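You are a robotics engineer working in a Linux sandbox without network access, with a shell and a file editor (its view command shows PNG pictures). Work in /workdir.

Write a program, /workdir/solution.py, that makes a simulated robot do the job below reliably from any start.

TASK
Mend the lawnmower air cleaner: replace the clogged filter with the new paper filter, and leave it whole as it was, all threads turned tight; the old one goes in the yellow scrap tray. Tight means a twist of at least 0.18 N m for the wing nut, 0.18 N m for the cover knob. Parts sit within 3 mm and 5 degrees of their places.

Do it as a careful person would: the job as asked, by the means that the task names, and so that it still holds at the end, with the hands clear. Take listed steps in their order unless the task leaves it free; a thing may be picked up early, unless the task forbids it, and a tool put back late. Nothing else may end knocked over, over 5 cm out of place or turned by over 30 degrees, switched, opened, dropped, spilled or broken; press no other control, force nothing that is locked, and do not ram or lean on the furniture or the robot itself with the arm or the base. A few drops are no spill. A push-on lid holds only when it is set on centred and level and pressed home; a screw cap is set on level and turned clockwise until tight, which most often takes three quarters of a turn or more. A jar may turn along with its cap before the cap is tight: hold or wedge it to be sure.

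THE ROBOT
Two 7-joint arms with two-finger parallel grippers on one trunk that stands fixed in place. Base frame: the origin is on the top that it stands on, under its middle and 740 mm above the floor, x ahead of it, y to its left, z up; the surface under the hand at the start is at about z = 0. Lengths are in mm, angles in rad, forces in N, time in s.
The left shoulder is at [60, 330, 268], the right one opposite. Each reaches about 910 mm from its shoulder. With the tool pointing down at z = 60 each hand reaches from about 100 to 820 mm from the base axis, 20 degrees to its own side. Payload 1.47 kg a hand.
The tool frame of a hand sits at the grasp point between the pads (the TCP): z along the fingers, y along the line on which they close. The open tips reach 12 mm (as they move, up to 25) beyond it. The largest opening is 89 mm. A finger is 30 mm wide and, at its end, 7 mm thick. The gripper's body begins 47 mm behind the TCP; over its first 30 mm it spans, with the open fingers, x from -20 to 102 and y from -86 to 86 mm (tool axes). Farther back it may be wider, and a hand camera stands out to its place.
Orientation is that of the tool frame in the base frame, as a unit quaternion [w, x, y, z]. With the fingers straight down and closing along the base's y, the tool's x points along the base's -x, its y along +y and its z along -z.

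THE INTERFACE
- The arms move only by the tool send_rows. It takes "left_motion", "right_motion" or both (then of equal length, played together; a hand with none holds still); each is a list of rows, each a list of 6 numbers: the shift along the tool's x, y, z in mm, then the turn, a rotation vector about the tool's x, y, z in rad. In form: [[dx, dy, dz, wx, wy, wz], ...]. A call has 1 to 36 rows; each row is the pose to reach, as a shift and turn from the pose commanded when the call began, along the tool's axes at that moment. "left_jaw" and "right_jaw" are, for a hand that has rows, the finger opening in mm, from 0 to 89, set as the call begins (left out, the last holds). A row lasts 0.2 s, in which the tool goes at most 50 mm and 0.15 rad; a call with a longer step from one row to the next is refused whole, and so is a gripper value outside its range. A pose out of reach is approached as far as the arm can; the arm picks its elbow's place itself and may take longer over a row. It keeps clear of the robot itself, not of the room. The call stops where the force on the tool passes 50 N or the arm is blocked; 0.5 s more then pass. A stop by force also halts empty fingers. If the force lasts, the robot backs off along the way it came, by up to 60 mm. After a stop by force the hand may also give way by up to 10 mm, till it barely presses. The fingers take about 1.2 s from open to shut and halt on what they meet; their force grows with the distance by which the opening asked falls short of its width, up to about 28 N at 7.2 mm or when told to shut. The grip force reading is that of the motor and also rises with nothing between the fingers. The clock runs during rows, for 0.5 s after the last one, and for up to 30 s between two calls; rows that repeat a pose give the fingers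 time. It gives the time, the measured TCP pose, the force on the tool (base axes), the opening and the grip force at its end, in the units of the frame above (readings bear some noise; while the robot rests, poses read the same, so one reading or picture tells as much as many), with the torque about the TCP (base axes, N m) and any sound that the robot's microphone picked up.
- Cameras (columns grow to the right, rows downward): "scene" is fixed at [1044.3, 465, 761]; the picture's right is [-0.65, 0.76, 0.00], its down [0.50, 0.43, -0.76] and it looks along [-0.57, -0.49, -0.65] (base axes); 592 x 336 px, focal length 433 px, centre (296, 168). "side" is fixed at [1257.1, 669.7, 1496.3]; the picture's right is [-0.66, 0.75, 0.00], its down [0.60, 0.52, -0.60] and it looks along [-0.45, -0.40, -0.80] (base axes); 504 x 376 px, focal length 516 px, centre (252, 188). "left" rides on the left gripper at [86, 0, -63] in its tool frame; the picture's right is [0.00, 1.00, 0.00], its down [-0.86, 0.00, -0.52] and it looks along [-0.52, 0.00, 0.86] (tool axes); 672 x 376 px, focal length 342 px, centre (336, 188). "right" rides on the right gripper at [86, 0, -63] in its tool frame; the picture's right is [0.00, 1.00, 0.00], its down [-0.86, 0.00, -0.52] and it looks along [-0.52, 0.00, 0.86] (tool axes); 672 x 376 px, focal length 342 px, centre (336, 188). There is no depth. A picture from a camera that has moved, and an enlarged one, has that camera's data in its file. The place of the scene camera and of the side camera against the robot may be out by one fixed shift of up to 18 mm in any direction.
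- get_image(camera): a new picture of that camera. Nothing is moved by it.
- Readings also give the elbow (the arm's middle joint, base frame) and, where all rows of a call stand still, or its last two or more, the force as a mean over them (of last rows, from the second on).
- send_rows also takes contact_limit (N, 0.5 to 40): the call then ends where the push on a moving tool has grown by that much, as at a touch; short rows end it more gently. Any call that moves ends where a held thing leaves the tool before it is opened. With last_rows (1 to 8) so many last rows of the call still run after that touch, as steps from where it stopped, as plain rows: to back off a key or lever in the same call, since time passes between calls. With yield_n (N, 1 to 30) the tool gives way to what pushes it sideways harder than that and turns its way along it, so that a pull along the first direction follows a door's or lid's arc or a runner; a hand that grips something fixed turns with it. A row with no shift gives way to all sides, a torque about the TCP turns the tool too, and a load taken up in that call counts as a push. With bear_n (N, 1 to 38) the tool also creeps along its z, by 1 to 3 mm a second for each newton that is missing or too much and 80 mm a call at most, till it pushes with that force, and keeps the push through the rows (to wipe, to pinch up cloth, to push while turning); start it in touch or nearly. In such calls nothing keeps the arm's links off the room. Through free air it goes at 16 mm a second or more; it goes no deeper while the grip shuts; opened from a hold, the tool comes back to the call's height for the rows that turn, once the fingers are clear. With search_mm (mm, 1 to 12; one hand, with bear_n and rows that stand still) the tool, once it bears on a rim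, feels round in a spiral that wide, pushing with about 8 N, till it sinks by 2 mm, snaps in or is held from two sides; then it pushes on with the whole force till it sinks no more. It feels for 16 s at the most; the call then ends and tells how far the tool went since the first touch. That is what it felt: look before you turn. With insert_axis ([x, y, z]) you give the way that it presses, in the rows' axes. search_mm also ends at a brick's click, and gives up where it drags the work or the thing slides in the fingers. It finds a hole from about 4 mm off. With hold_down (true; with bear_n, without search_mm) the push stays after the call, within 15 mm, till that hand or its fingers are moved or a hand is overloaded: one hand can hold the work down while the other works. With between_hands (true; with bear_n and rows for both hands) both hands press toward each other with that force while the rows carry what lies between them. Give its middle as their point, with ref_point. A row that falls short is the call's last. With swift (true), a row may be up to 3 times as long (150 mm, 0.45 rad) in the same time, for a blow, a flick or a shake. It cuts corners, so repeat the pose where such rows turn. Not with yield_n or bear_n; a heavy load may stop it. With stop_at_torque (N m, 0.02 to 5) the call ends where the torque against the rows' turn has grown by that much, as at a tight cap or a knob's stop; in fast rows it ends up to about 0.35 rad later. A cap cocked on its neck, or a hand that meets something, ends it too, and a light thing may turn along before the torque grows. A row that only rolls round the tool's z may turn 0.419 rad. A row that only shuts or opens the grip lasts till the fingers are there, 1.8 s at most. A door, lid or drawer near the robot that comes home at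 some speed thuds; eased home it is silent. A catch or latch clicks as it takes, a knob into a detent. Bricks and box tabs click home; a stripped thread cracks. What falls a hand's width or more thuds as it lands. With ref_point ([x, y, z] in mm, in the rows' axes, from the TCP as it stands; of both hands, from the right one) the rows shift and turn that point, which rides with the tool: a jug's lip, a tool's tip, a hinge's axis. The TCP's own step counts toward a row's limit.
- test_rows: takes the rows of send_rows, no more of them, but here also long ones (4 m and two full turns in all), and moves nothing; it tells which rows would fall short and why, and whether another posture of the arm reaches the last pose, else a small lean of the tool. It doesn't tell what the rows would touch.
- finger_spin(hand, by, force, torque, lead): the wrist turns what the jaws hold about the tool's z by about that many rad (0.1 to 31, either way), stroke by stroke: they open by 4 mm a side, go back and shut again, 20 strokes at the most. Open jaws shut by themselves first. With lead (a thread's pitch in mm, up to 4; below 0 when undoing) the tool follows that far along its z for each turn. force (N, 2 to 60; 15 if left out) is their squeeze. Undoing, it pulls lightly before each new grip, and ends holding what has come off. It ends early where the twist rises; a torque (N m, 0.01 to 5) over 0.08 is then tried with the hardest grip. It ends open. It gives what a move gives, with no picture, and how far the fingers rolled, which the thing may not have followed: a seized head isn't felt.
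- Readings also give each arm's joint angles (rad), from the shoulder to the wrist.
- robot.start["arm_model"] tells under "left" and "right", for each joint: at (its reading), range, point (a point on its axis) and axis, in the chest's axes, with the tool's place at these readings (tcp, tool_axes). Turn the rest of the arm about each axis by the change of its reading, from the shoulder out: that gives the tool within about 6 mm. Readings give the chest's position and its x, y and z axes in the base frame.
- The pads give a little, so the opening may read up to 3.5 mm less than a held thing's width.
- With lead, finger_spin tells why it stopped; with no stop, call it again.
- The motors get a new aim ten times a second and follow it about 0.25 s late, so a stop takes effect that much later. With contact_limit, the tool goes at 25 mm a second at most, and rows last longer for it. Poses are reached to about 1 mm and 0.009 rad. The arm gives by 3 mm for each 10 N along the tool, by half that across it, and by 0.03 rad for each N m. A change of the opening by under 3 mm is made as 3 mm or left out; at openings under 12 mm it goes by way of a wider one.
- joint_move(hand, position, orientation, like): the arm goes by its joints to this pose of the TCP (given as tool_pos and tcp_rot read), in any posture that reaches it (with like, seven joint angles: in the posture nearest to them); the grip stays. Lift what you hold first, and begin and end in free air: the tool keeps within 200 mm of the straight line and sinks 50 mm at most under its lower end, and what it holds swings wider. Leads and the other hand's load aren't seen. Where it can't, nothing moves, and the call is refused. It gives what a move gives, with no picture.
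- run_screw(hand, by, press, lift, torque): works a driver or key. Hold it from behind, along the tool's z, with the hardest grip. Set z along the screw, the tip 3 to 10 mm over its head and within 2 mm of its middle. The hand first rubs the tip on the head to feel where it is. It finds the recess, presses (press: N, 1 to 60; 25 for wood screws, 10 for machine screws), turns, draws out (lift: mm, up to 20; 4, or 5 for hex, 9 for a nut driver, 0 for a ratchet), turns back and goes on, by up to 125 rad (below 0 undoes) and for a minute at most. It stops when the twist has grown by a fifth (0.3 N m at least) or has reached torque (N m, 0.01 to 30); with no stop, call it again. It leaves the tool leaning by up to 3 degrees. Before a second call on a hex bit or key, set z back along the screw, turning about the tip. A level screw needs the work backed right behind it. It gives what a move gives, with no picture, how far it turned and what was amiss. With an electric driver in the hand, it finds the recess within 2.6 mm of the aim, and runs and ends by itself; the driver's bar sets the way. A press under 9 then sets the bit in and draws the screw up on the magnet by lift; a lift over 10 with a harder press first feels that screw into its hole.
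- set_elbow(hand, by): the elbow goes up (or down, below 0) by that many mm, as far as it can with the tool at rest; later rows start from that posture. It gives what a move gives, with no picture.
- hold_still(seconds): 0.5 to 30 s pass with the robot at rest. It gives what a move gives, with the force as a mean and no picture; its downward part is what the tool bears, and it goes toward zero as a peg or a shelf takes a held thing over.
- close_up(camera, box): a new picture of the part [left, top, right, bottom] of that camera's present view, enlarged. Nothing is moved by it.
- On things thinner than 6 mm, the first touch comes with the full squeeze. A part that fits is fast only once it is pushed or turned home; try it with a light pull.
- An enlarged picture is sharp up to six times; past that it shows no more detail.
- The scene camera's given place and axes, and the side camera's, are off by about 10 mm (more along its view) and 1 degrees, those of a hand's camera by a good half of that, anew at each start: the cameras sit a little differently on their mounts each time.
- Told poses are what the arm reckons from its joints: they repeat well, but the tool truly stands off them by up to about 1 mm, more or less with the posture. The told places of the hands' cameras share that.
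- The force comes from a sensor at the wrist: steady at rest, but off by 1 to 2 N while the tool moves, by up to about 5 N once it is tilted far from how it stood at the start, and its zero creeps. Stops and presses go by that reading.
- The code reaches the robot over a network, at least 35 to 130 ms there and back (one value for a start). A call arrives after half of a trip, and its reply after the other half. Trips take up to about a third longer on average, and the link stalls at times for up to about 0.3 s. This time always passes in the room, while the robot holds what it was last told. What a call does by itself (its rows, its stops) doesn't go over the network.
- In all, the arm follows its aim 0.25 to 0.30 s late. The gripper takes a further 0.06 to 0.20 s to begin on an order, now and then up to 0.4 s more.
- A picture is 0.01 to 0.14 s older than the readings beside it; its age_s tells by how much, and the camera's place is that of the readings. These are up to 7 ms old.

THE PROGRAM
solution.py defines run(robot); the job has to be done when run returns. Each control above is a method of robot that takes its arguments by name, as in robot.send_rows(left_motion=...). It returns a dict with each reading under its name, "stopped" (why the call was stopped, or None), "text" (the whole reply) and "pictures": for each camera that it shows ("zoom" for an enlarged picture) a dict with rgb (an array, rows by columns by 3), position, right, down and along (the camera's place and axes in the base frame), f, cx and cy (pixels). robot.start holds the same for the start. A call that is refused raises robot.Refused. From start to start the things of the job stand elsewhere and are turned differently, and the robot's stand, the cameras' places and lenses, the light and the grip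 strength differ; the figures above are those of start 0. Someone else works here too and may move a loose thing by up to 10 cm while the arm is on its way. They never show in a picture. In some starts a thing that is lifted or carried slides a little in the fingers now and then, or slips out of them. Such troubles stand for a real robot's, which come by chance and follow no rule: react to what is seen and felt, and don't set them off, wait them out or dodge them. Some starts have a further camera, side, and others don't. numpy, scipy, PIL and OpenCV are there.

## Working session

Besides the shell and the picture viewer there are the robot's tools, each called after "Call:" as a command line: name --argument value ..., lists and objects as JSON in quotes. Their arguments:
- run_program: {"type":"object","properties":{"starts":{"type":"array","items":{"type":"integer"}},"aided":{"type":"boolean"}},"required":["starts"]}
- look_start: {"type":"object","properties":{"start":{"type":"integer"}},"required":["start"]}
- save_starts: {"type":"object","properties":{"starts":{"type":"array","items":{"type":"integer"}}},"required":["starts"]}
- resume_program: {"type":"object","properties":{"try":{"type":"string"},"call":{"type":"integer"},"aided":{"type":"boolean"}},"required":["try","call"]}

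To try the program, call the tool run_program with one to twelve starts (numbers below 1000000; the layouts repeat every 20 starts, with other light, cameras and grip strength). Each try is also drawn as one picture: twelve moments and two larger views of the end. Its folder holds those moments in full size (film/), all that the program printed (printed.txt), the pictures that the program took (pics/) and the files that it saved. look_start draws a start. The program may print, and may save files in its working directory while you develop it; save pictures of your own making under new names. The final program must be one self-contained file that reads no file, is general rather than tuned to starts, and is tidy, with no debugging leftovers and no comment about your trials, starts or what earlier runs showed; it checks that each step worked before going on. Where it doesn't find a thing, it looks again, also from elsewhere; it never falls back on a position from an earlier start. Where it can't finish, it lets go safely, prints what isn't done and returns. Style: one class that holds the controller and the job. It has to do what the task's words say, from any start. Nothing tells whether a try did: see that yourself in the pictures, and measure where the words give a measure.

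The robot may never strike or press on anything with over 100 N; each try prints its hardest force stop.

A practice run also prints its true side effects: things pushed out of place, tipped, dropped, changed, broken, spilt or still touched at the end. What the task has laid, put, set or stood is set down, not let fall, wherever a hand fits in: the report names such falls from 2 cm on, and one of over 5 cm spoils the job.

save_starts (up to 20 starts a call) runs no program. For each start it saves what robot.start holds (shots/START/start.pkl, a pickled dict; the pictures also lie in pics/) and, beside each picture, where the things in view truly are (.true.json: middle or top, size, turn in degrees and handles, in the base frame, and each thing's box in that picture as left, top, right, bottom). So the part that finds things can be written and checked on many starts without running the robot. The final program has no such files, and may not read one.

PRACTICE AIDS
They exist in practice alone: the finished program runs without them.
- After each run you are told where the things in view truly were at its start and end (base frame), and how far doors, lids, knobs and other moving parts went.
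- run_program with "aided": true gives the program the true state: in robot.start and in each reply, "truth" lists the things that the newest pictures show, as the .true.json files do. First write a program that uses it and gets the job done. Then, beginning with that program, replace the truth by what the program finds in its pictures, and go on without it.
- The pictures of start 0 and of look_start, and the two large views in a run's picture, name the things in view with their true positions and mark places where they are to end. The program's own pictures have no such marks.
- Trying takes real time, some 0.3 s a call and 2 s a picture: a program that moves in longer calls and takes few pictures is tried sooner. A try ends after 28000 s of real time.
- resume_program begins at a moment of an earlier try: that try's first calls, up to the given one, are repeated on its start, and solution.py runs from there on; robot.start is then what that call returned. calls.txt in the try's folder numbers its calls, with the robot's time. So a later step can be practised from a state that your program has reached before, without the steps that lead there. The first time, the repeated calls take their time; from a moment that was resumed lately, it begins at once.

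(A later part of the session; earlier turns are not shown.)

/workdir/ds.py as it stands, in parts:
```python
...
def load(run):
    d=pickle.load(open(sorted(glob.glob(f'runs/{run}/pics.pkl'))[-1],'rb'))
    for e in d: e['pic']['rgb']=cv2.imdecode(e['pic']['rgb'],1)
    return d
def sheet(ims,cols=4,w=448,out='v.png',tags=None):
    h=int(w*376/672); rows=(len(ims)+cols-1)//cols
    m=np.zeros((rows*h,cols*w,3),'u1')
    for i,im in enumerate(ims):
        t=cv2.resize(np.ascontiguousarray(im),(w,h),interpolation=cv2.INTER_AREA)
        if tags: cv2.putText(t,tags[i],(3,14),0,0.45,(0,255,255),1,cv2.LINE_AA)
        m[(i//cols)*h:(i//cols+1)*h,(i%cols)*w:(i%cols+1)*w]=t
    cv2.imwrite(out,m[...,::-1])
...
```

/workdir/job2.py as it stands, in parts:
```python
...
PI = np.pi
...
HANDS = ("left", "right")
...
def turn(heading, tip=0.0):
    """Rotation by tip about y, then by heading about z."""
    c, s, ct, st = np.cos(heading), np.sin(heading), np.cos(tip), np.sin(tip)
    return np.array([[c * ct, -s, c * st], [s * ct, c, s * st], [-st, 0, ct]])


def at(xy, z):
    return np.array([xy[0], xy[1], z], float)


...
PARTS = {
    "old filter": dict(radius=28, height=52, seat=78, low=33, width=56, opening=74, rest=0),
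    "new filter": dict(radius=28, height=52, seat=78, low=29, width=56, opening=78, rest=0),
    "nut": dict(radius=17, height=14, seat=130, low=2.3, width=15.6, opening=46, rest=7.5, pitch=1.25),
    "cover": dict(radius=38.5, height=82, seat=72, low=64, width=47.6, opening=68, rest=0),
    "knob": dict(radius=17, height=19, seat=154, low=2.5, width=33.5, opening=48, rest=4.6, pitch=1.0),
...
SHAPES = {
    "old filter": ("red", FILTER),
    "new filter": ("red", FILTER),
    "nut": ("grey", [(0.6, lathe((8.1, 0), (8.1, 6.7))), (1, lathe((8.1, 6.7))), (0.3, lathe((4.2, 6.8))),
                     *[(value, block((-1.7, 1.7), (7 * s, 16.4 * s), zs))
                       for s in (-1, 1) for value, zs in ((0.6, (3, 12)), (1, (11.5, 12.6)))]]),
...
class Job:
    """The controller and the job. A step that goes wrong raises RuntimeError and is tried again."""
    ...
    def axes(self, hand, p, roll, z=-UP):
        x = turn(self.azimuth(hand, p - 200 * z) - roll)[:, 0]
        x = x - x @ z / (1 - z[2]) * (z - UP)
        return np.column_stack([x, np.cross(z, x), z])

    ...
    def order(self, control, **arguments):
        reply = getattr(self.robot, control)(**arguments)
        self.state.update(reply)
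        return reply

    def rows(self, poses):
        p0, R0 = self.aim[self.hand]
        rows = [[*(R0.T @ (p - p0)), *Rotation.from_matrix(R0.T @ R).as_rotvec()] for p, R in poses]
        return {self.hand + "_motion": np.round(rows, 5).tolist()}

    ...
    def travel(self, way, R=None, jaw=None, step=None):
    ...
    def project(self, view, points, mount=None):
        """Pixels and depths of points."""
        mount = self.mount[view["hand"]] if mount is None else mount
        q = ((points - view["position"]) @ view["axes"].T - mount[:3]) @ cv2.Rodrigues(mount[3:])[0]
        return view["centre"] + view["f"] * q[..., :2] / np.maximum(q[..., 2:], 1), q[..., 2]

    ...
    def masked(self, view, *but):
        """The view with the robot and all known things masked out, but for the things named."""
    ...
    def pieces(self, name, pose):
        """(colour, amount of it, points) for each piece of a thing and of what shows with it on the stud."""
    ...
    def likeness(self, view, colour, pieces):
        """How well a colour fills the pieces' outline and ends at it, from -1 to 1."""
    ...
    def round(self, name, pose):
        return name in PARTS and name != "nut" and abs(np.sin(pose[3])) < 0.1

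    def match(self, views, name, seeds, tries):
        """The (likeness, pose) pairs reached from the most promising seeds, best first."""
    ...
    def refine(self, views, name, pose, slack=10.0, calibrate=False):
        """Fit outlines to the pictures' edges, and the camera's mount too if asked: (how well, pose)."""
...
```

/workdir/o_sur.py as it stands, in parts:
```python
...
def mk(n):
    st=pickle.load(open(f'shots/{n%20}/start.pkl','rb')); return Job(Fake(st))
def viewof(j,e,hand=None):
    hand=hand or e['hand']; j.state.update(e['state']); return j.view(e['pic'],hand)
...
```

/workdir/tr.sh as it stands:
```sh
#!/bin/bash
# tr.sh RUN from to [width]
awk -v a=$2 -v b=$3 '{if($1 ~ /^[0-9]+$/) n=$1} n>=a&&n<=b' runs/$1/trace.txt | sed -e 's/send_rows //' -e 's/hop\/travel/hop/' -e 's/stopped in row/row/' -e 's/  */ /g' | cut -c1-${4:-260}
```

```bash
cd /workdir && ./tr.sh 023_start103 512 523 330 | sed -e 's/elb \[[^]]*\]//'; echo; ./tr.sh 023_start106 627 635 330| sed -e 's/elb \[[^]]*\]//'; echo; for r in runs/023_*/trace.txt; do grep -A1 -E "fit/screw " $r | grep -m2 "screw/slide" | sed -e 's/elb \[[^]]*\]//' -e 's/  */ /g' | cut -c1-200; done | head -20
```

```text
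512 1160.8 r fit/fetch/pick/slide [ 529.4 -109.4 26.1] lean 0.0 q7 -0.944  F [0.1, 0.2, 0.4] Tz 0.03 w 46.0 None 
513 1162.4 r fetch/pick/shut/jaws [ 529.4 -109.3 26. ] lean 0.0 q7 -0.944  F [-0.2, -0.1, 0.7] Tz 0.02 w 15.9 None 
514 1163.4 r fetch/pick/lift/slide [ 529.5 -109.4 36.3] lean 0.0 q7 -0.949  F [-0.1, 0.1, 0.4] Tz 0.02 w 15.9 nut in-hand [-1. 0. 19.] tilt 0 yaw 86.0 
515 1168.3 r put_on_stud/view_carburettor/hop [433.3 -16.3 219.1] lean 0.0 q7 -2.262  F [-0.3, 0.2, 0.3] Tz 0.02 w 15.9 nut in-hand [-2. 1. 19.] tilt 0 yaw 171.0 
516 get_image fit/put_on_stud/view_carburettor/look taken
 NOTE carburettor 0.63 0.26 d[-1.7 -1. ] h70/-110.0 tip0.0 z0 | 0.63 0.26 d[-1.7 -1. ] h70/-110.0 tip0.0 z0
517 1170.3 r fit/put_on_stud/travel [426.6 37.4 202.9] lean 0.0 q7 -2.119  F [0.0, 0.1, 0.3] Tz 0.02 w 15.9 nut in-hand [-1. 1. 19.] tilt 0 yaw 171.0 
518 1172.9 r fit/put_on_stud/slide [426.3 37.4 163.5] lean 0.0 q7 -2.096  F [-0.3, 0.0, 1.1] Tz 0.03 w 15.9 nut in-hand [-2. 1. 20.] tilt 0 yaw 171.0 row 10 (right hand): the force on the tool changed by as much as was asked; the commanded pose now lies on the row's line, as far along as 
 NOTE rests [0.00617514 0.02439123 0.0011451 ]
519 1176.2 r fit/screw [427.3 36.9 162.5] lean 0.0 q7 1.597  F [-2.7, -0.7, 6.3] Tz 0.05 w 15.9 nut in-hand [-0. -1. 19.] tilt 0 yaw -45.0 
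520 1177.0 r fit/screw/slide [427.3 36.9 162.6] lean 0.0 q7 1.597  F [1.0, 2.9, -2.2] Tz 0.03 w 15.9 nut in-hand [-0. -1. 19.] tilt 0 yaw -45.0 
TROUBLE the nut did not catch its thread
521 1177.8 r recover/recover/jaws [427.3 36.9 162.6] lean 0.0 q7 1.597  F [1.1, 3.0, -2.4] Tz 0.04 w 15.9 nut in-hand [-0. -1. 19.] tilt 0 yaw -45.0 
522 1178.8 r recover/recover/lift/slide [427.3 36.9 162.6] lean 0.0 q7 1.6  F [0.0, 1.7, 0.7] Tz -0.01 w 15.9 nut in-hand [-0. -1. 19.] tilt 0 yaw -45.0 row 2 (right hand): the force on the tool changed by as much as was asked; the commanded pose now lies on the row's line, as far along as t 
TROUBLE the nut is stuck
523 1179.7 r recover/recover/jaws [427.3 36.9 162.6] lean 0.0 q7 1.599  F [0.1, 1.6, 0.5] Tz -0.01 w 15.9 nut in-hand [-0. -1. 19.] tilt 0 yaw -45.0 

627 1446.8 l put_on_stud/view_carburettor/hop [564.6 46.9 219.1] lean 0.01 q7 2.238  F [-0.5, 0.1, 0.4] Tz -0.01 w 16.0 nut in-hand [-0. 1. 20.] tilt 0 yaw -79.0 
628 get_image fit/put_on_stud/view_carburettor/look taken
 NOTE carburettor 0.65 0.29 d[ 0.4 -0.2] h-1/180.0 tip0.0 z0 | 0.64 0.29 d[ 0.4 -0.3] h-1/180.0 tip0.0 z0
629 1448.8 l fit/put_on_stud/travel [613. 71.2 204.1] lean 0.0 q7 2.147  F [-0.5, 0.1, 0.6] Tz 0.0 w 16.0 nut in-hand [-0. -0. 19.] tilt 0 yaw -79.0 
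630 1451.5 l fit/put_on_stud/slide [612.3 71.8 164.1] lean 0.0 q7 2.14  F [-0.3, -0.2, 1.0] Tz 0.0 w 16.0 nut in-hand [ 0. -0. 20.] tilt 0 yaw -74.0 row 10 (left hand): the force on the tool changed by as much as was asked; the commanded pose now lies on the row's line, as far along as t 
 NOTE rests [ 0.0332882 -0.00717946 -0.10087042]
631 1454.6 l fit/screw [612.1 71.8 163.2] lean 0.0 q7 -1.414  F [-3.3, 1.5, 3.1] Tz 0.02 w 15.2 nut in-hand [-0. 0. 19.] tilt 0 yaw 83.0 
632 1455.4 l fit/screw/slide [612.1 71.7 163.2] lean 0.01 q7 -1.412  F [-2.8, 1.4, -4.1] Tz -0.04 w 15.2 nut in-hand [-0. 0. 19.] tilt 0 yaw 83.0 
TROUBLE the nut did not catch its thread
633 1456.2 l recover/recover/jaws [612.2 71.7 163.3] lean 0.01 q7 -1.41  F [-3.3, 1.5, -4.6] Tz -0.02 w 15.2 nut in-hand [-0. 0. 19.] tilt 0 yaw 84.0 
634 1457.3 l recover/recover/lift/slide [612.2 71.7 163.3] lean 0.01 q7 -1.412  F [-3.3, 1.6, -3.6] Tz -0.02 w 15.2 nut in-hand [-0. 0. 19.] tilt 0 yaw 84.0 row 2 (left hand): the force on the tool changed by as much as was asked; the commanded pose now lies on the row's line, as far along as th 
TROUBLE the nut is stuck
635 1458.0 l recover/recover/jaws [612.1 71.7 163.3] lean 0.0 q7 -1.41  F [-7.5, 3.7, -1.9] Tz -0.02 w 15.2 nut in-hand [-0. 0. 19.] tilt 0 yaw 84.0 

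166 384.3 send_rows l fit/screw/slide [356.2 59.9 163.2] lean 0.0 q7 -1.592 F [-2.1, -1.7, 0.9] Tz -0.02 w 15.6 nut in-hand [-1. -1. 19.] tilt 0 yaw -141.0 stopped in row 1 (left hand): the force on t
248 542.5 send_rows l fit/screw/slide [356.6 60.5 184.5] lean 0.0 q7 -2.267 F [-3.9, -0.4, 0.5] Tz 0.02 w 34.0 knob in-hand [-0. -1. 16.] tilt 0 yaw -136.0 stopped in row 1 (left hand): the force on t
185 413.2 send_rows r fit/screw/slide [426. 38. 163.] lean 0.0 q7 1.735 F [-0.6, 1.0, 0.3] Tz 0.0 w 15.9 nut in-hand [ 1. -1. 19.] tilt 0 yaw 134.0 stopped in row 1 (right hand): the force on the tool
292 665.3 send_rows r fit/screw/slide [426.6 37.7 162.3] lean 0.0 q7 1.66 F [-2.7, 1.4, 0.4] Tz 0.02 w 15.2 nut in-hand [ 0. -0. 18.] tilt 0 yaw -64.0 stopped in row 1 (right hand): the force on the t
163 391.1 send_rows l fit/screw/slide [214. -43.6 162.5] lean 0.0 q7 -1.639 F [-0.5, 0.9, -0.5] Tz 0.0 w 15.2 nut in-hand [-0. 1. 19.] tilt 0 yaw -138.0 stopped in row 1 (left hand): the force on the 
236 550.4 send_rows l fit/screw/slide [214.2 -43.4 185.1] lean 0.01 q7 -2.257 F [-0.2, 1.0, -0.1] Tz -0.02 w 34.0 knob in-hand [ 0. 0. 17.] tilt 0 yaw -138.0 stopped in row 1 (left hand): the force on
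273 503.6 send_rows r fit/screw/slide [604.6 -63.4 162.8] lean 0.01 q7 0.993 F [-1.7, 1.2, -1.2] Tz -0.03 w 16.1 nut in-hand [ 1. -0. 19.] tilt 0 yaw -60.0 stopped in row 1 (right hand): the force on 
351 666.5 send_rows r fit/screw/slide [605.3 -63.4 185.2] lean 0.0 q7 1.621 F [-0.8, 1.0, -0.9] Tz -0.02 w 32.9 knob in-hand [ 1. 0. 17.] tilt 0 yaw 155.0 stopped in row 1 (right hand): the force on t
200 442.3 send_rows l fit/screw/slide [612. 72.6 162.7] lean 0.0 q7 -1.229 F [-1.0, 0.2, -0.3] Tz -0.04 w 16.0 nut in-hand [-0. 0. 19.] tilt 0 yaw 68.0 stopped in row 1 (left hand): the force on the t
309 696.9 send_rows l fit/screw/slide [611.8 72.9 162.4] lean 0.0 q7 -1.29 F [-3.2, 2.6, 0.0] Tz -0.01 w 16.0 nut in-hand [-0. -0. 18.] tilt 0 yaw -117.0 stopped in row 1 (left hand): the force on the
225 477.7 send_rows l fit/screw/slide [332.6 -41.5 162.6] lean 0.0 q7 -1.576 F [-0.2, 1.7, -1.7] Tz 0.03 w 15.2 nut in-hand [ 1. -1. 19.] tilt 0 yaw -124.0 stopped in row 1 (left hand): the force on t
293 627.2 send_rows l fit/screw/slide [332.7 -42.2 185.1] lean 0.0 q7 -2.136 F [-0.3, -0.9, -0.3] Tz 0.02 w 33.2 knob in-hand [ 1. -1. 17.] tilt 0 yaw -137.0 stopped in row 1 (left hand): the force on
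161 379.0 send_rows l fit/screw/slide [182.5 -14.4 162.9] lean 0.0 q7 -1.655 F [0.1, -0.4, 0.0] Tz 0.01 w 15.7 nut in-hand [ 1. -0. 19.] tilt 0 yaw -169.0 stopped in row 1 (left hand): the force on th
245 557.4 send_rows l fit/screw/slide [181.7 -14.7 184.6] lean 0.0 q7 -2.215 F [-3.1, -1.8, 0.3] Tz 0.0 w 32.8 knob in-hand [-0. -0. 17.] tilt 0 yaw -121.0 stopped in row 1 (left hand): the force on t
187 403.3 send_rows r fit/screw/slide [228.1 14.2 163.3] lean 0.01 q7 0.864 F [0.3, 0.3, 0.4] Tz -0.02 w 15.8 nut in-hand [ 0. 0. 19.] tilt 0 yaw 156.0 stopped in row 1 (right hand): the force on the 
293 648.8 send_rows r fit/screw/slide [228.1 14.3 163.4] lean 0.0 q7 1.016 F [0.9, 0.6, 0.7] Tz -0.03 w 15.8 nut in-hand [ 0. 0. 19.] tilt 0 yaw -22.0 stopped in row 1 (right hand): the force on the t
178 409.4 send_rows l fit/screw/slide [188.7 -46.9 162.7] lean 0.0 q7 -1.62 F [-0.4, -3.6, -1.2] Tz 0.01 w 15.2 nut in-hand [ 1. 0. 19.] tilt 0 yaw -180.0 stopped in row 1 (left hand): the force on th
262 589.8 send_rows l fit/screw/slide [187.9 -46.8 183.8] lean 0.01 q7 -2.239 F [-0.1, -3.2, -0.5] Tz 0.03 w 33.6 knob in-hand [-0. -0. 16.] tilt 0 yaw -142.0 stopped in row 1 (left hand): the force o
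```

```bash
cd /workdir && cat > x4.py <<'EOF'

import re
def run(robot):
    j=Job(robot)
    for idle in HANDS:
        work=HANDS[idle=='left']; side=np.sign(j.shoulder[idle][1])
        j.hand=work; p=np.array([330,-side*100,400.]); j.travel([p],j.axes(work,p,0),89)
        for az,r,z in ((0.8,470,400),(0.8,580,250),(1.2,340,400),(1.57,380,400),(1.57,420,150),(2.2,470,400),(2.2,580,250),(2.8,470,400),(2.8,580,250),(1.57,350,400),(0.3,400,400)):
            j.hand=idle; p=at(j.shoulder[idle]+r*turn(side*az)[:,0],z)
            try:
                j.travel([p],j.axes(idle,p,0),89); j.order('set_elbow',hand=idle,by=150)
            except Exception as e: print(e)
            j.hand=work; out=[]
            for th in (0.1,0.6,1.15):
                for zz in (180,290):
                  o=[]
                  for roll in (-2.2,0,2.2):
                    rs=np.arange(340,120,-10); ps=[at(j.shoulder[idle]+q*turn(-side*th)[:,0],zz) for q in rs]
                    t=robot.test_rows(**j.rows([(q,j.axes(work,q,roll)) for q in ps]))['text']
                    m=re.search(r'row (\d+): the arm would meet the other',t)
                    o.append(str(rs[int(m.group(1))-1]) if m else ('ok' if 'every' in t else '?'))
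                    if o[-1]=='?' and az==0.8 and r==470: print(th,zz,roll,t[:300])
                  out.append('/'.join(o))
            print(idle,az,r,z,np.round(j.state[idle+'_elbow']),' '.join(out))
EOF
cat job2.py x4.py > solution.py
```

```text
(no output)
```

Call:
run_program --starts '[107]'

```text
start 107: the program ran to its end; ended at 115 s after 442 calls; force stops 0; side effects: none; picture: runs/024_start107/film.png
truly, at the start (base frame, mm): mower carburettor middle [332.0, -43.0, 84.0], turned -97.0 degrees; paper filter middle [400.0, -203.0, 26.0], turned -2.0 degrees; air filter cover middle [332.0, -43.0, 113.0], turned -97.0 degrees; cover knob middle [332.0, -43.0, 163.0], turned -97.0 degrees; yellow scrap tray top [458.0, 270.0, 4.0], turned -90.0 degrees; leaflet middle [634.0, 69.0, 133.0], turned -91.0 degrees
truly, at the end (base frame, mm): mower carburettor middle [332.0, -43.0, 84.0], turned -97.0 degrees; paper filter middle [400.0, -203.0, 26.0], turned -2.0 degrees; air filter cover middle [332.0, -43.0, 113.0], turned -97.0 degrees; cover knob middle [332.0, -43.0, 163.0], turned -97.0 degrees; yellow scrap tray top [458.0, 270.0, 4.0], turned -90.0 degrees; leaflet middle [634.0, 69.0, 133.0], turned -91.0 degrees; yellow scrap tray middle [458.0, 270.0, 18.0], turned -90.0 degrees
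 hand would fall short: row 1, 19, 20, 21, 22 (row 1: the arm is stretched; short by 8.0 mm and 0.035 rad; no clear posture reaches the last pose from here; it does with the tool turned by [-0.471, 0.227, 0.0] rad about the base axes)
0.1 290 -2.2 left hand would fall short: row 1, 2, 3, 4, 5, 6, 7, 8, 9, 10, 11, 12, 13, 14, 22 (row 1: the arm is stretched; short by 58.0 mm and 0.244 rad; no clear posture reaches the last pose from here; it does with the tool turned by [-0.262, -0.017, 0.0] rad about the base axes)
0.1 290 0 left hand would fall short: row 1, 2, 3, 4, 5, 6, 7, 8, 9, 10, 11, 12, 13, 14, 22 (row 1: the arm is stretched; short by 57.0 mm and 0.035 rad; no clear posture reaches the last pose from here; it does with the tool turned by [-0.209, 0.14, 0.0] rad about the base axes)
0.1 290 2.2 left hand would fall short: row 1, 2, 3, 4, 5, 6, 7, 8, 9, 10, 11, 12, 13, 14, 19, 20, 21, 22 (row 1: the arm is stretched; short by 56.0 mm and 0.332 rad; no clear posture reaches the last pose from here)
1.15 180 0 left hand would fall short: row 19, 20, 21, 22 (row 19: the arm would meet the robot's body; short by 10.0 mm and 0.017 rad; no clear posture reaches the last pose from here)
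1.15 290 -2.2 left hand would fall short: row 18, 19, 20, 21, 22 (row 18: the arm would meet the robot's body; short by 9.0 mm and 0.017 rad; no clear posture reaches the last pose from here; it does with the tool turned by [-0.349, 0.384, 0.0] rad about the base axes)
right 0.8 470 400 [  98. -368.  561.] ?/?/? ?/?/? 130/160/150 130/170/150 170/?/190 ?/170/200
right 0.8 580 250 [ 206. -406.  516.] ?/?/? ?/?/? 180/190/180 ?/220/190 ?/?/210 ?/220/210
right 1.2 340 400 [   5. -271.  555.] ?/?/? ?/?/? 190/210/180 160/200/180 ?/220/180 ?/200/220
right 1.57 380 400 [  18. -295.  561.] ?/?/? ?/?/? 190/200/190 180/210/180 170/210/170 ?/210/220
right 1.57 420 150 [  49. -364.  564.] ?/?/? ?/?/? 190/200/190 180/200/190 150/210/170 ?/210/200
right 2.2 470 400 [  29. -373.  561.] ?/?/? ?/?/? 170/170/190 170/190/190 ?/?/150 ?/200/170
right 2.2 580 250 [   5. -482.  518.] ?/?/? ?/?/? 150/150/180 ok/130/150 ok/?/140 ok/140/ok
right 2.8 470 400 [  10. -350.  561.] ?/?/? ?/?/? 130/140/160 150/140/180 ok/?/140 ok/170/130
right 2.8 580 250 [ -71. -430.  516.] ?/?/? ?/?/? ok/140/140 ok/ok/ok ?/140/150 ok/ok/ok
right 1.57 350 400 [  57. -264.  558.] ?/?/? ?/?/? 180/190/190 ?/220/190 160/?/160 ?/220/210
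right 0.3 400 400 [  45. -318.  565.] ?/?/? ?/?/? 150/190/180 140/180/160 ?/?/220 ?/180/210
```

```bash
cd /workdir && grep -E "^(left|right) [0-9]" runs/024_start107/printed.txt; grep -v -E "^(left|right) [0-9]" runs/024_start107/printed.txt | cut -c1-200 | head; python3 - <<'EOF'
import pickle,json,glob,numpy as np
for n in range(20):
    d={}
    for f in glob.glob(f'shots/{n}/**/*.true.json',recursive=True):
        j=json.load(open(f)); j=j if isinstance(j,list) else j.get('things',j.get('truth'))
        for t in j:
            if 'centre' in t or t['name'] not in d: d[t['name']]=t
    s=''
    for k in ('mower carburettor','paper filter','yellow scrap tray','leaflet'):
        if k in d:
            c=np.array(d[k].get('centre',d[k].get('top')))[:2]
            s+=f" {k[:5]} {c.astype(int)} y{d[k]['yaw']:.0f}"+(f" L{np.linalg.norm(c-(60,330)):.0f} R{np.linalg.norm(c-(60,-330)):.0f} |" if k!='leaflet' else '')
    print(n,s)
EOF
```

```text
left 0.8 470 400 [ 98. 368. 561.] ?/?/? ?/?/? 170/170/140 160/190/150 210/180/190 210/190/180
left 0.8 580 250 [185. 425. 521.] ?/?/? ?/?/? 180/200/190 200/210/190 220/210/190 190/210/160
left 1.2 340 400 [-25. 290. 551.] ?/?/? ?/?/? 180/210/180 170/190/150 210/220/190 210/180/180
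left 1.57 380 400 [ 24. 296. 562.] ?/?/? ?/?/? 190/200/190 190/210/180 170/210/170 220/210/190
left 1.57 420 150 [ 53. 365. 563.] ?/?/? ?/?/? 190/200/190 190/200/180 160/210/150 200/210/160
left 2.2 470 400 [ 29. 374. 561.] ?/?/? ?/?/? 190/160/170 190/190/170 140/180/130 160/200/130
left 2.2 580 250 [ -2. 476. 520.] ?/?/? ?/?/? 170/150/140 150/ok/ok 140/160/ok ok/130/ok
left 2.8 470 400 [ 10. 349. 561.] ?/?/? ?/?/? 150/140/130 170/140/140 150/150/ok 140/160/ok
left 2.8 580 250 [-73. 417. 520.] ?/?/? ?/?/? 130/140/ok ok/ok/ok 150/140/130 130/ok/ok
left 1.57 350 400 [ 79. 264. 558.] ?/?/? ?/?/? 180/190/180 200/220/190 160/160/160 190/210/190
left 0.3 400 400 [ 64. 277. 561.] ?/?/? ?/?/? 180/210/190 180/210/180 170/210/170 220/210/190
right 0.8 470 400 [  98. -368.  561.] ?/?/? ?/?/? 130/160/150 130/170/150 170/?/190 ?/170/200
right 0.8 580 250 [ 206. -406.  516.] ?/?/? ?/?/? 180/190/180 ?/220/190 ?/?/210 ?/220/210
right 1.2 340 400 [   5. -271.  555.] ?/?/? ?/?/? 190/210/180 160/200/180 ?/220/180 ?/200/220
right 1.57 380 400 [  18. -295.  561.] ?/?/? ?/?/? 190/200/190 180/210/180 170/210/170 ?/210/220
right 1.57 420 150 [  49. -364.  564.] ?/?/? ?/?/? 190/200/190 180/200/190 150/210/170 ?/210/200
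right 2.2 470 400 [  29. -373.  561.] ?/?/? ?/?/? 170/170/190 170/190/190 ?/?/150 ?/200/170
right 2.2 580 250 [   5. -482.  518.] ?/?/? ?/?/? 150/150/180 ok/130/150 ok/?/140 ok/140/ok
right 2.8 470 400 [  10. -350.  561.] ?/?/? ?/?/? 130/140/160 150/140/180 ok/?/140 ok/170/130
right 2.8 580 250 [ -71. -430.  516.] ?/?/? ?/?/? ok/140/140 ok/ok/ok ?/140/150 ok/ok/ok
right 1.57 350 400 [  57. -264.  558.] ?/?/? ?/?/? 180/190/190 ?/220/190 160/?/160 ?/220/210
right 0.3 400 400 [  45. -318.  565.] ?/?/? ?/?/? 150/190/180 140/180/160 ?/?/220 ?/180/210
0.1 180 -2.2 right hand would fall short: row 1, 18, 19, 20, 21, 22 (row 1: the arm is stretched; short by 9.0 mm and 0.052 rad; no clear posture reaches the last pose from here; it does with the tool
0.1 180 0 right hand would fall short: row 1, 21, 22 (row 1: the arm is stretched; short by 9.0 mm and 0.0 rad; no clear posture reaches the last pose from here)
0.1 180 2.2 right hand would fall short: row 1, 22 (row 1: the arm is stretched; short by 9.0 mm and 0.035 rad; no clear posture reaches the last pose from here; it does with the tool turned by [0.192
0.1 290 -2.2 right hand would fall short: row 1, 2, 3, 4, 5, 6, 7, 8, 9, 10, 11, 12, 13, 14, 15, 16, 17, 18, 19, 20, 21, 22 (row 1: the arm is stretched; short by 57.0 mm and 0.349 rad; no clear postu
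0.1 290 0 right hand would fall short: row 1, 2, 3, 4, 5, 6, 7, 8, 9, 10, 11, 12, 13, 14, 15, 22 (row 1: the arm is stretched; short by 57.0 mm and 0.052 rad; no clear posture reaches the last pose fr
0.1 290 2.2 right hand would fall short: row 1, 2, 3, 4, 5, 6, 7, 8, 9, 10, 11, 12, 13, 14, 15, 20, 21, 22 (row 1: the arm is stretched; short by 57.0 mm and 0.244 rad; no clear posture reaches the la
0.1 180 -2.2 left hand would fall short: row 1 (row 1: the arm is stretched; short by 10.0 mm and 0.035 rad; another posture of the arm reaches the last pose)
0.1 180 0 left hand would fall short: row 1, 20, 21, 22 (row 1: the arm is stretched; short by 9.0 mm and 0.0 rad; no clear posture reaches the last pose from here; it does with the tool turned by [-0
0.1 180 2.2 left hand would fall short: row 1, 19, 20, 21, 22 (row 1: the arm is stretched; short by 8.0 mm and 0.035 rad; no clear posture reaches the last pose from here; it does with the tool turne
0.1 290 -2.2 left hand would fall short: row 1, 2, 3, 4, 5, 6, 7, 8, 9, 10, 11, 12, 13, 14, 22 (row 1: the arm is stretched; short by 58.0 mm and 0.244 rad; no clear posture reaches the last pose from
0  mower [591 -50] y177 L653 R600 | paper [389  72] y-1 L418 R519 | yello [ 820 -108] y180 L877 R792 | leafl [ 600 -311] y-178
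1  mower [357  60] y-88 L401 R490 | paper [ 386 -177] y-145 L603 R360 | yello [458 270] y-90 L402 R720 |
2  mower [151 113] y-151 L235 R452 | paper [ 235 -147] y63 L508 R253 | yello [301 -21] y-38 L426 R392 | leafl [537 -75] y-137
3  mower [427  38] y-110 L469 R520 | paper [ 487 -269] y-158 L736 R431 | yello [458 270] y-90 L402 R720 |
4  mower [213 -43] y-93 L403 R325 | paper [ 316 -229] y-40 L615 R275 | yello [358 170] y-90 L338 R582 | leafl [560 113] y-93
5  mower [605 -64] y-160 L673 R606 | paper [408  71] y61 L434 R531 | yello [ 820 -108] y180 L877 R792 |
6  mower [612  73] y180 L609 R683 | paper [444  65] y-142 L467 R551 | yello [ 820 -108] y180 L877 R792 | leafl [ 560 -316] y-172
7  mower [332 -43] y-97 L462 R395 | paper [ 400 -203] y-2 L632 R363 | yello [458 270] y-90 L402 R720 |
8  mower [337  -6] y-144 L435 R426 | paper [ 189 -177] y-164 L523 R200 | yello [515 150] y-135 L489 R661 | leafl [586 -74] y-138
9  mower [248 -37] y-100 L412 R348 | paper [ 359 -242] y120 L645 R312 | yello [358 170] y-90 L338 R582 | leafl [555 -86] y-92
10  mower [182 -15] y-77 L366 R338 | paper [ 349 -254] y-169 L652 R299 | yello [358 170] y-90 L338 R582 | leafl [563  83] y-87
11  mower [153 -97] y-105 L437 R251 | paper [ 283 -300] y61 L668 R225 | yello [258 220] y-90 L227 R585 | leafl [485  45] y-97
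12  mower [228  14] y-164 L358 R383 | paper [ 248 -196] y-171 L559 R231 | yello [515 150] y-135 L489 R661 | leafl [627 -33] y-130
13  mower [188 -48] y-90 L399 R310 | paper [ 191 -267] y30 L611 R145 | yello [208 220] y-90 L184 R570 | leafl [453  74] y-89
14  mower [198  15] y-101 L344 R372 | paper [ 169 -169] y-51 L511 R194 | yello [258 220] y-90 L227 R585 | leafl [504  34] y-89
15  mower [301  45] y-149 L373 R446 | paper [ 222 -199] y-179 L553 R208 | yello [515 150] y-135 L489 R661 | leafl [592 -81] y-140
16  mower [207  41] y-180 L324 R399 | paper [ 260 -195] y-152 L562 R241 | yello [515 150] y-135 L489 R661 | leafl [ 564 -156] y-135
17  mower [240 -51] y-101 L421 R332 | paper [ 388 -162] y-119 L591 R369 | yello [358 170] y-90 L338 R582 | leafl [595 -64] y-93
18  mower [218 -23] y-90 L387 R345 | paper [ 267 -190] y154 L560 R250 | yello [358 170] y-90 L338 R582 | leafl [554  15] y-83
19  mower [260  61] y-88 L335 R439 | paper [ 203 -181] y-144 L531 R207 | yello [515 150] y-135 L489 R661 | leafl [ 574 -105] y-130
```

```bash
cd /workdir && cat > o_wall.py <<'EOF'
import sys,glob
from o_sur import *
def restore(j,e):
    for k,v in e['job'].items(): setattr(j,k,pickle.loads(pickle.dumps(v)))
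    j.state.update(e['state'])
def survey_views(j,d):
    views=[viewof(j,e,e['tag'][6:]) for e in d if e['tag'] in('start left','start right')]
    sv=[e for e in d if e['tag']=='survey']
    return views+[viewof(j,e,HANDS[i%2]) for i,e in enumerate(sv)]
def wall(j,views):
    pose=j.places['leaflet']; views=[j.masked(v) for v in views]
    t,dd=np.meshgrid(np.arange(-800,800,10.),np.arange(60,220,2.))
    best=[]
    for a in pose[2]+np.arange(-0.26,0.26,0.01):
        R=turn(a); grid=at(pose,0)+t[...,None]*R[:,0]+dd[...,None]*R[:,1]; tot=0
        for v in views:
            px,depth=j.project(v,grid); px[depth<20]=-9; px=px.astype(np.float32)
            seen=cv2.erode(cv2.remap(v['seen'],px,None,cv2.INTER_NEAREST),np.ones((9,3)))[2:-2]
            lg=np.log(cv2.remap(v['rgb'],px,None,cv2.INTER_LINEAR)+4)
            tot=tot+np.linalg.norm((np.clip(lg[4:]-lg[:-4],-.3,.3)*seen[...,None]).sum(axis=1),axis=1)
        best.append((tot.max(),a,dd[2+tot.argmax(),0]))
    return max(best),np.median([b[0] for b in best])
if __name__=='__main__':
  ims=[]
  for r in sorted(glob.glob('runs/02[23]_*')):
    run=r[5:]; d=ds.load(run); j=mk(int(run.split('start')[1])); views=survey_views(j,d)
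    restore(j,[e for e in d if 'unscrew' in e['tag']][0]); t0=time.time()
    (s,a,dist),med=wall(j,views); pose=j.places['leaflet']
    print(run,round(s),round(med),'leaflet',round(np.degrees(pose[2])),'wall',round(np.degrees(a),1),dist,'offset',round(pose[:2]@turn(a)[:2,1]+dist),round(time.time()-t0,1))
    g=np.stack(np.meshgrid(np.arange(-150,1100,4.),np.arange(-900,900,4.),indexing='ij'),-1); acc=np.zeros(g.shape[:2]+(3,),np.float32); n=np.zeros(g.shape[:2],np.float32)
    for v in views:
        px,dep=j.project(v,np.dstack([g,0*g[...,0]])); px[dep<20]=-9; px=px.astype('f4'); w=cv2.remap(j.masked(v)['seen'],px,None,0)
        acc+=cv2.remap(v['rgb'],px,None,1)*w[...,None]; n+=w
    im=np.clip(1.4*acc/np.maximum(n,1)[...,None],0,255).astype('u1'); P=lambda p:(int((p[1]+900)/4),int((p[0]+150)/4)); c=pose[:2]+dist*turn(a)[:2,1]
    for t in np.arange(-900,900,60): cv2.circle(im,P(c+t*turn(a)[:2,0]),1,(0,255,255),-1)
    ims.append(im[::-1,::-1].copy())
  ims=ims[:12]
  cv2.imwrite('v.png',np.vstack([np.hstack(ims[i:i+3]) for i in range(0,len(ims),3)])[...,::-1])
EOF
python3 o_wall.py
```

```text
022_start0 25 12 leaflet 182 wall 180.2 166.0 offset 479 0.2
022_start9 45 17 leaflet 268 wall 270.1 184.0 offset 739 0.2
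023_start101 46 17 leaflet 273 wall 270.4 144.0 offset 842 0.2
023_start102 47 18 leaflet 223 wall 221.7 96.0 offset 514 0.2
023_start103 28 16 leaflet 265 wall 270.9 132.0 offset 822 0.2
023_start104 54 20 leaflet 267 wall 269.7 168.0 offset 729 0.2
023_start105 45 18 leaflet 171 wall 179.7 174.0 offset 485 0.2
023_start106 35 16 leaflet 188 wall 179.7 172.0 offset 487 0.3
023_start107 41 15 leaflet 269 wall 266.5 82.0 offset 713 0.2
023_start108 37 15 leaflet 223 wall 225.0 168.0 offset 637 0.2
023_start110 53 18 leaflet 273 wall 270.2 164.0 offset 728 0.2
023_start111 55 19 leaflet 264 wall 269.7 148.0 offset 639 0.2
023_start112 49 20 leaflet 231 wall 225.0 170.0 offset 638 0.2
023_start113 68 21 leaflet 270 wall 269.9 134.0 offset 591 0.2
```

View /workdir/v.png

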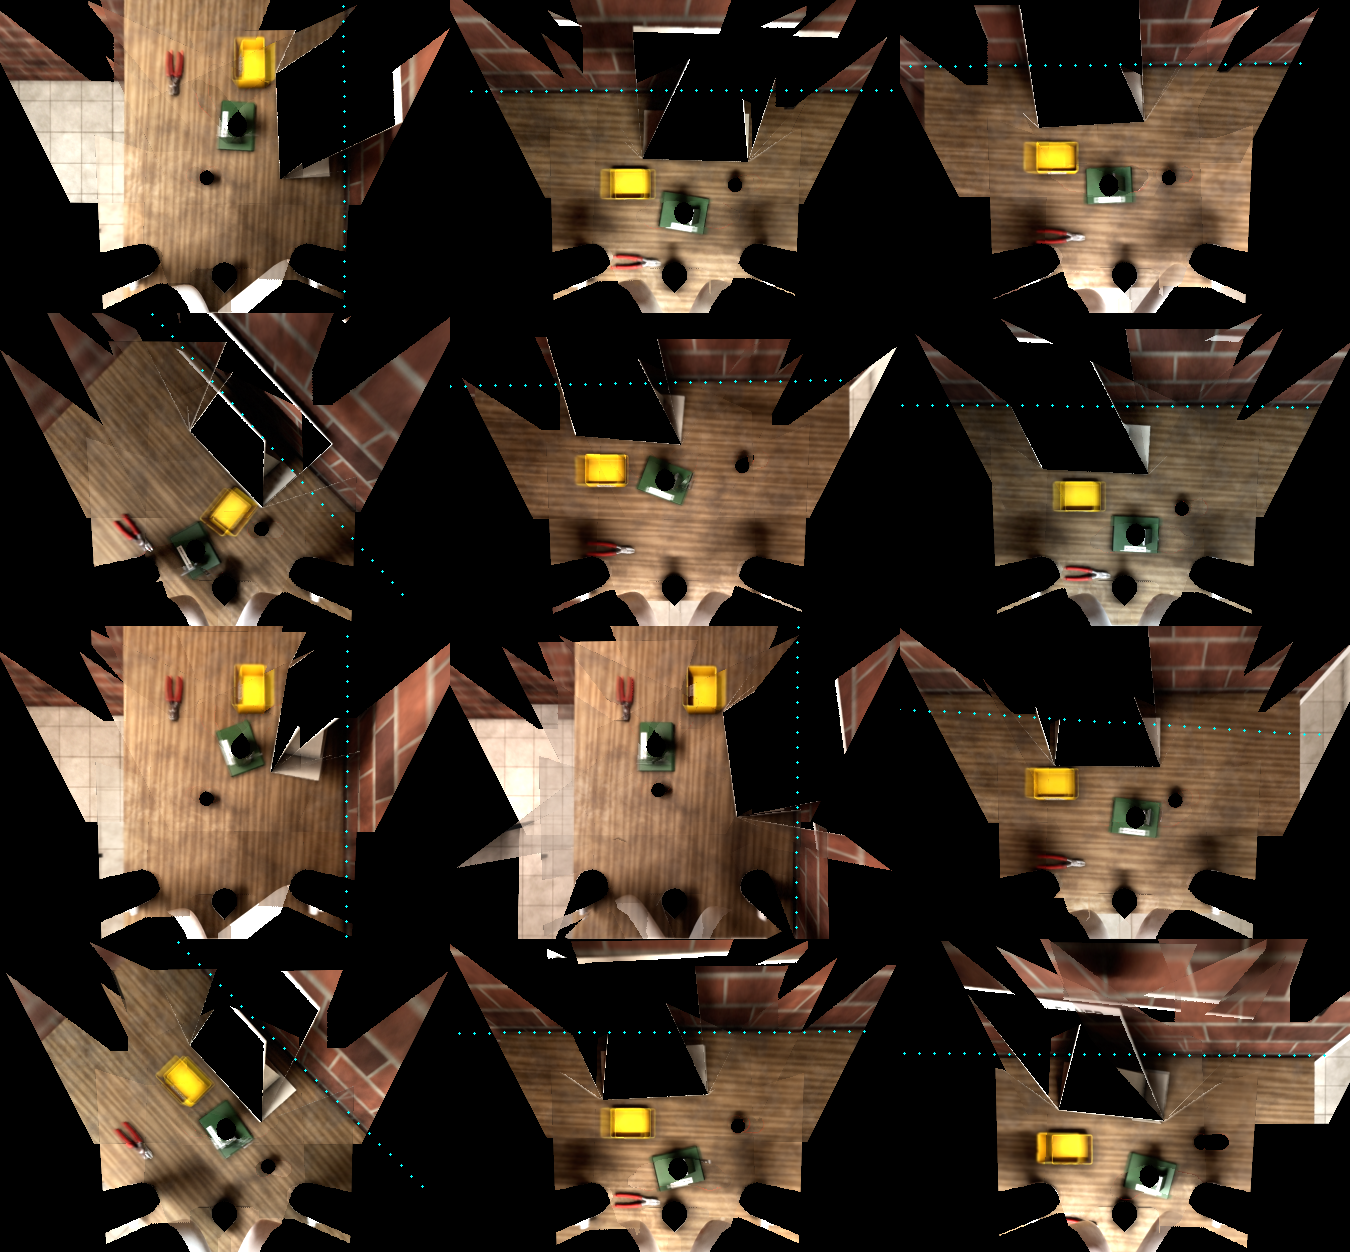

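```bash
cd /workdir && python3 - <<'EOF'
s=open('o_wall.py').read()
s=s.replace("np.arange(60,220,2.)","np.arange(110,210,2.)").replace("cv2.remap(v['seen'],px,None,cv2.INTER_NEAREST)","cv2.remap(cv2.erode(v['seen'],np.ones((19,19))),px,None,cv2.INTER_NEAREST)")
open('o_wall.py','w').write(s)
EOF
python3 o_wall.py
cat > o_stud.py <<'EOF'
from o_wall import *
d=ds.load('023_start108'); j=mk(108); ims=[]
for e in d:
    if 74<e['n']<100:
        restore(j,e); v=viewof(j,e); vm=j.masked(v,'cover','carburettor'); st=j.places['carburettor']; o=[]
        for h in (0,6,12,18,24,30,42):
            q,p=j.refine([vm],'cover',np.array([*st[:2],0,0,72+h]),3); o.append(f"{h}: {j.likeness(vm,'red',j.pieces('cover',p)):.2f} {q:.2f} {np.round((p-st)[:2])}")
        print(e['n'],*o,sep=' | '); ims.append(e['pic']['rgb'])
ds.sheet(ims,3,448)
EOF
python3 o_stud.py; for r in runs/02[23]*/trace.txt; do awk '/STEP/{n=0} /fit\/screw /{n++} /NOTE tight/{printf "%d ", n}' $r; done
```

```text
022_start0 21 11 leaflet 182 wall 180.2 164.0 offset 477 0.2
022_start9 41 15 leaflet 268 wall 270.1 172.0 offset 727 0.2
023_start101 33 13 leaflet 273 wall 270.4 144.0 offset 842 0.2
023_start102 35 13 leaflet 223 wall 225.1 152.0 offset 590 0.2
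023_start103 22 13 leaflet 265 wall 270.3 134.0 offset 822 0.2
023_start104 46 16 leaflet 267 wall 269.7 168.0 offset 729 0.2
023_start105 42 11 leaflet 171 wall 179.7 174.0 offset 485 0.2
023_start106 26 13 leaflet 188 wall 179.7 172.0 offset 487 0.2
023_start107 35 13 leaflet 269 wall 264.8 122.0 offset 749 0.2
023_start108 34 14 leaflet 223 wall 224.5 170.0 offset 635 0.2
023_start110 46 15 leaflet 273 wall 270.2 164.0 offset 728 0.2
023_start111 53 16 leaflet 264 wall 269.7 150.0 offset 641 0.2
023_start112 44 15 leaflet 231 wall 225.0 170.0 offset 638 0.2
023_start113 64 20 leaflet 270 wall 269.9 134.0 offset 591 0.2
78 | 0: 0.30 0.09 [0. 0.] | 6: 0.41 0.08 [-0. -1.] | 12: 0.55 0.10 [0. 1.] | 18: 0.46 0.07 [ 0. -1.] | 24: 0.38 0.08 [0. 0.] | 30: 0.27 0.07 [ 0. -1.] | 42: 0.29 0.07 [0. 1.]
81 | 0: 0.22 0.09 [-0. -0.] | 6: 0.22 0.09 [ 0. -0.] | 12: 0.24 0.10 [0. 1.] | 18: 0.28 0.11 [0. 0.] | 24: 0.27 0.11 [ 1. -0.] | 30: 0.26 0.10 [1. 0.] | 42: 0.20 0.07 [0. 0.]
83 | 0: 0.32 0.09 [0. 1.] | 6: 0.44 0.08 [ 0. -1.] | 12: 0.61 0.11 [-0.  0.] | 18: 0.54 0.09 [-0.  0.] | 24: 0.44 0.08 [ 1. -0.] | 30: 0.31 0.06 [ 0. -1.] | 42: 0.25 0.06 [-0.  0.]
85 | 0: 0.35 0.08 [ 0. -0.] | 6: 0.46 0.07 [ 0. -1.] | 12: 0.55 0.10 [ 1. -1.] | 18: 0.52 0.09 [0. 0.] | 24: 0.41 0.09 [ 1. -2.] | 30: 0.38 0.10 [ 0. -1.] | 42: 0.32 0.07 [-0.  1.]
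90 | 0: 0.27 0.07 [-0.  0.] | 6: 0.32 0.07 [-0.  0.] | 12: 0.45 0.10 [1. 0.] | 18: 0.43 0.08 [0. 0.] | 24: 0.34 0.06 [ 0. -1.] | 30: 0.26 0.06 [0. 0.] | 42: 0.20 0.04 [ 1. -0.]
93 | 0: 0.32 0.10 [-0. -1.] | 6: 0.43 0.09 [-0. -1.] | 12: 0.60 0.11 [-1. -1.] | 18: 0.53 0.10 [-0. -1.] | 24: 0.43 0.09 [ 0. -0.] | 30: 0.36 0.07 [0. 1.] | 42: 0.30 0.05 [0. 1.]
98 | 0: 0.39 0.12 [ 0. -0.] | 6: 0.37 0.11 [ 0. -0.] | 12: 0.40 0.10 [-0. -1.] | 18: 0.50 0.12 [-0.  1.] | 24: 0.52 0.14 [-0.  0.] | 30: 0.43 0.11 [-0. -0.] | 42: 0.28 0.07 [-0. -1.]
27 24 29 24 40 20 27 68 96 29 20 27 23 26 53 79 106 26 25 41 26 27 54 22 41 19 
```

View /workdir/v.png

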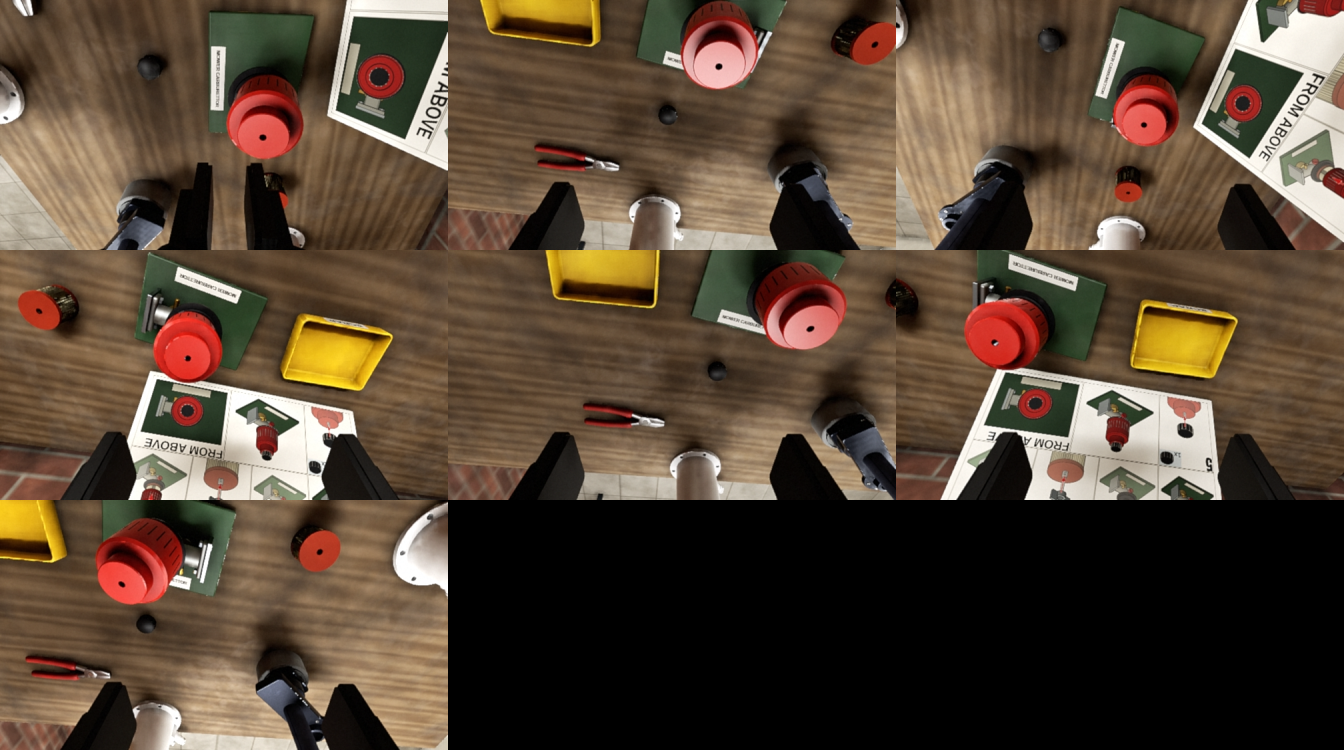

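```bash
cd /workdir && python3 - <<'EOF'
s=open('o_wall.py').read()
s=s.replace("tot=tot+np.linalg.norm((np.clip(lg[4:]-lg[:-4],-.3,.3)*seen[...,None]).sum(axis=1),axis=1)","tot=tot+(np.clip((lg[:-4]-lg[4:])[...,1]-0.15,0,.5)*seen).sum(axis=1)")
open('o_wall.py','w').write(s)
EOF
python3 o_wall.py
cat > o_stud.py <<'EOF'
from o_wall import *
import collections
res=collections.defaultdict(list)
for r in sorted(glob.glob('runs/02[23]_*')):
  run=r[5:]
  if '108' in run: continue
  d=ds.load(run); j=mk(int(run.split('start')[1]))
  for e in d:
    if 'view_carb' in e['tag'] or 'find' in e['tag']:
        restore(j,e); v=viewof(j,e); st=j.places['carburettor']; stack=list(j.stack)
        top=stack[-1] if stack else None
        for name in [top]+{None:['new filter'],'nut':['cover'],'new filter':['nut'],'old filter':['nut'],'cover':['knob'],'knob':[]}[top]:
            if name is None or name==j.held: continue
            j.stack=[p for p in stack if p!=name]
            vm=j.masked(v,name,'carburettor'); best=[]
            for h in range(0,45,4):
              for a in (np.arange(6)*PI/6 if name=='nut' else [0]):
                p=np.array([*st[:2],a,0,PARTS[name]['seat']+h]); best.append((j.likeness(vm,SHAPES[name][0],j.pieces(name,p)),h))
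            res[name.split()[-1],name==top].append(max(best))
for k in sorted(res):
    a=np.array(res[k]); print(k,len(a),np.round(np.percentile(a[:,0],[0,10,50,90,100]),2),collections.Counter(a[:,1].astype(int).tolist()))
EOF
python3 o_stud.py
python3 - <<'EOF'
import re,glob,collections,numpy as np
T=collections.defaultdict(list);F=collections.defaultdict(list)
for f in glob.glob('/workdir/runs/02[23]*/trace.txt'):
    for l in open(f):
        m=re.match(r'\s+NOTE (knob|nut|cover|old filter|new filter|tray|carburettor) (.*)',l)
        if m and not l.split()[2]=='on':
            for a,b,x,y in re.findall(r'(-?[\d.]+) ([\d.]+) d\[\s*(-?[\d.]+)\s+(-?[\d.]+)\s*\]',m.group(2)):
                if float(b)>0: (T if np.hypot(float(x),float(y))<6 else F)[m.group(1)].append((float(a),float(b)))
for k in T:
    t=np.array(T[k]); print(k,'true min',t.min(0),'lowest',sorted(set(T[k]),key=lambda r:r[0]+2*r[1])[:3],'false top',sorted(set(F[k]),key=lambda r:-r[0]-2*r[1])[:5])
EOF
```

```text
022_start0 14 5 leaflet 182 wall 179.6 168.0 offset 475 0.1
022_start9 36 6 leaflet 268 wall 270.1 172.0 offset 727 0.1
023_start101 25 5 leaflet 273 wall 270.4 132.0 offset 830 0.1
023_start102 25 7 leaflet 223 wall 225.1 140.0 offset 578 0.1
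023_start103 18 7 leaflet 265 wall 270.3 136.0 offset 824 0.1
023_start104 38 10 leaflet 267 wall 269.7 168.0 offset 729 0.1
023_start105 23 8 leaflet 171 wall 179.7 160.0 offset 471 0.1
023_start106 15 6 leaflet 188 wall 180.3 156.0 offset 477 0.2
023_start107 16 6 leaflet 269 wall 271.1 184.0 offset 821 0.1
023_start108 21 6 leaflet 223 wall 225.0 156.0 offset 625 0.1
023_start110 34 9 leaflet 273 wall 270.2 164.0 offset 728 0.1
023_start111 34 8 leaflet 264 wall 269.7 134.0 offset 625 0.1
023_start112 33 8 leaflet 231 wall 225.0 160.0 offset 628 0.1
023_start113 56 10 leaflet 270 wall 269.9 120.0 offset 577 0.1
('cover', False) 37 [0.14 0.14 0.16 0.17 0.19] Counter({0: 34, 8: 2, 44: 1})
('cover', True) 30 [0.43 0.75 0.78 0.8  0.81] Counter({0: 30})
('filter', False) 2 [0.   0.   0.01 0.02 0.02] Counter({20: 1, 44: 1})
('filter', True) 43 [0.56 0.62 0.7  0.76 0.8 ] Counter({0: 43})
('knob', False) 21 [0.   0.   0.01 0.04 0.04] Counter({28: 12, 32: 3, 36: 2, 0: 2, 40: 1, 24: 1})
('knob', True) 22 [0.27 0.31 0.38 0.48 0.52] Counter({0: 22})
('nut', False) 24 [0.06 0.07 0.11 0.14 0.16] Counter({44: 11, 36: 6, 32: 4, 40: 3})
('nut', True) 46 [0.11 0.16 0.21 0.26 0.28] Counter({0: 42, 4: 4})Traceback (most recent call last):
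  File "<stdin>", line 6, in <module>
IndexError: list index out of range
```

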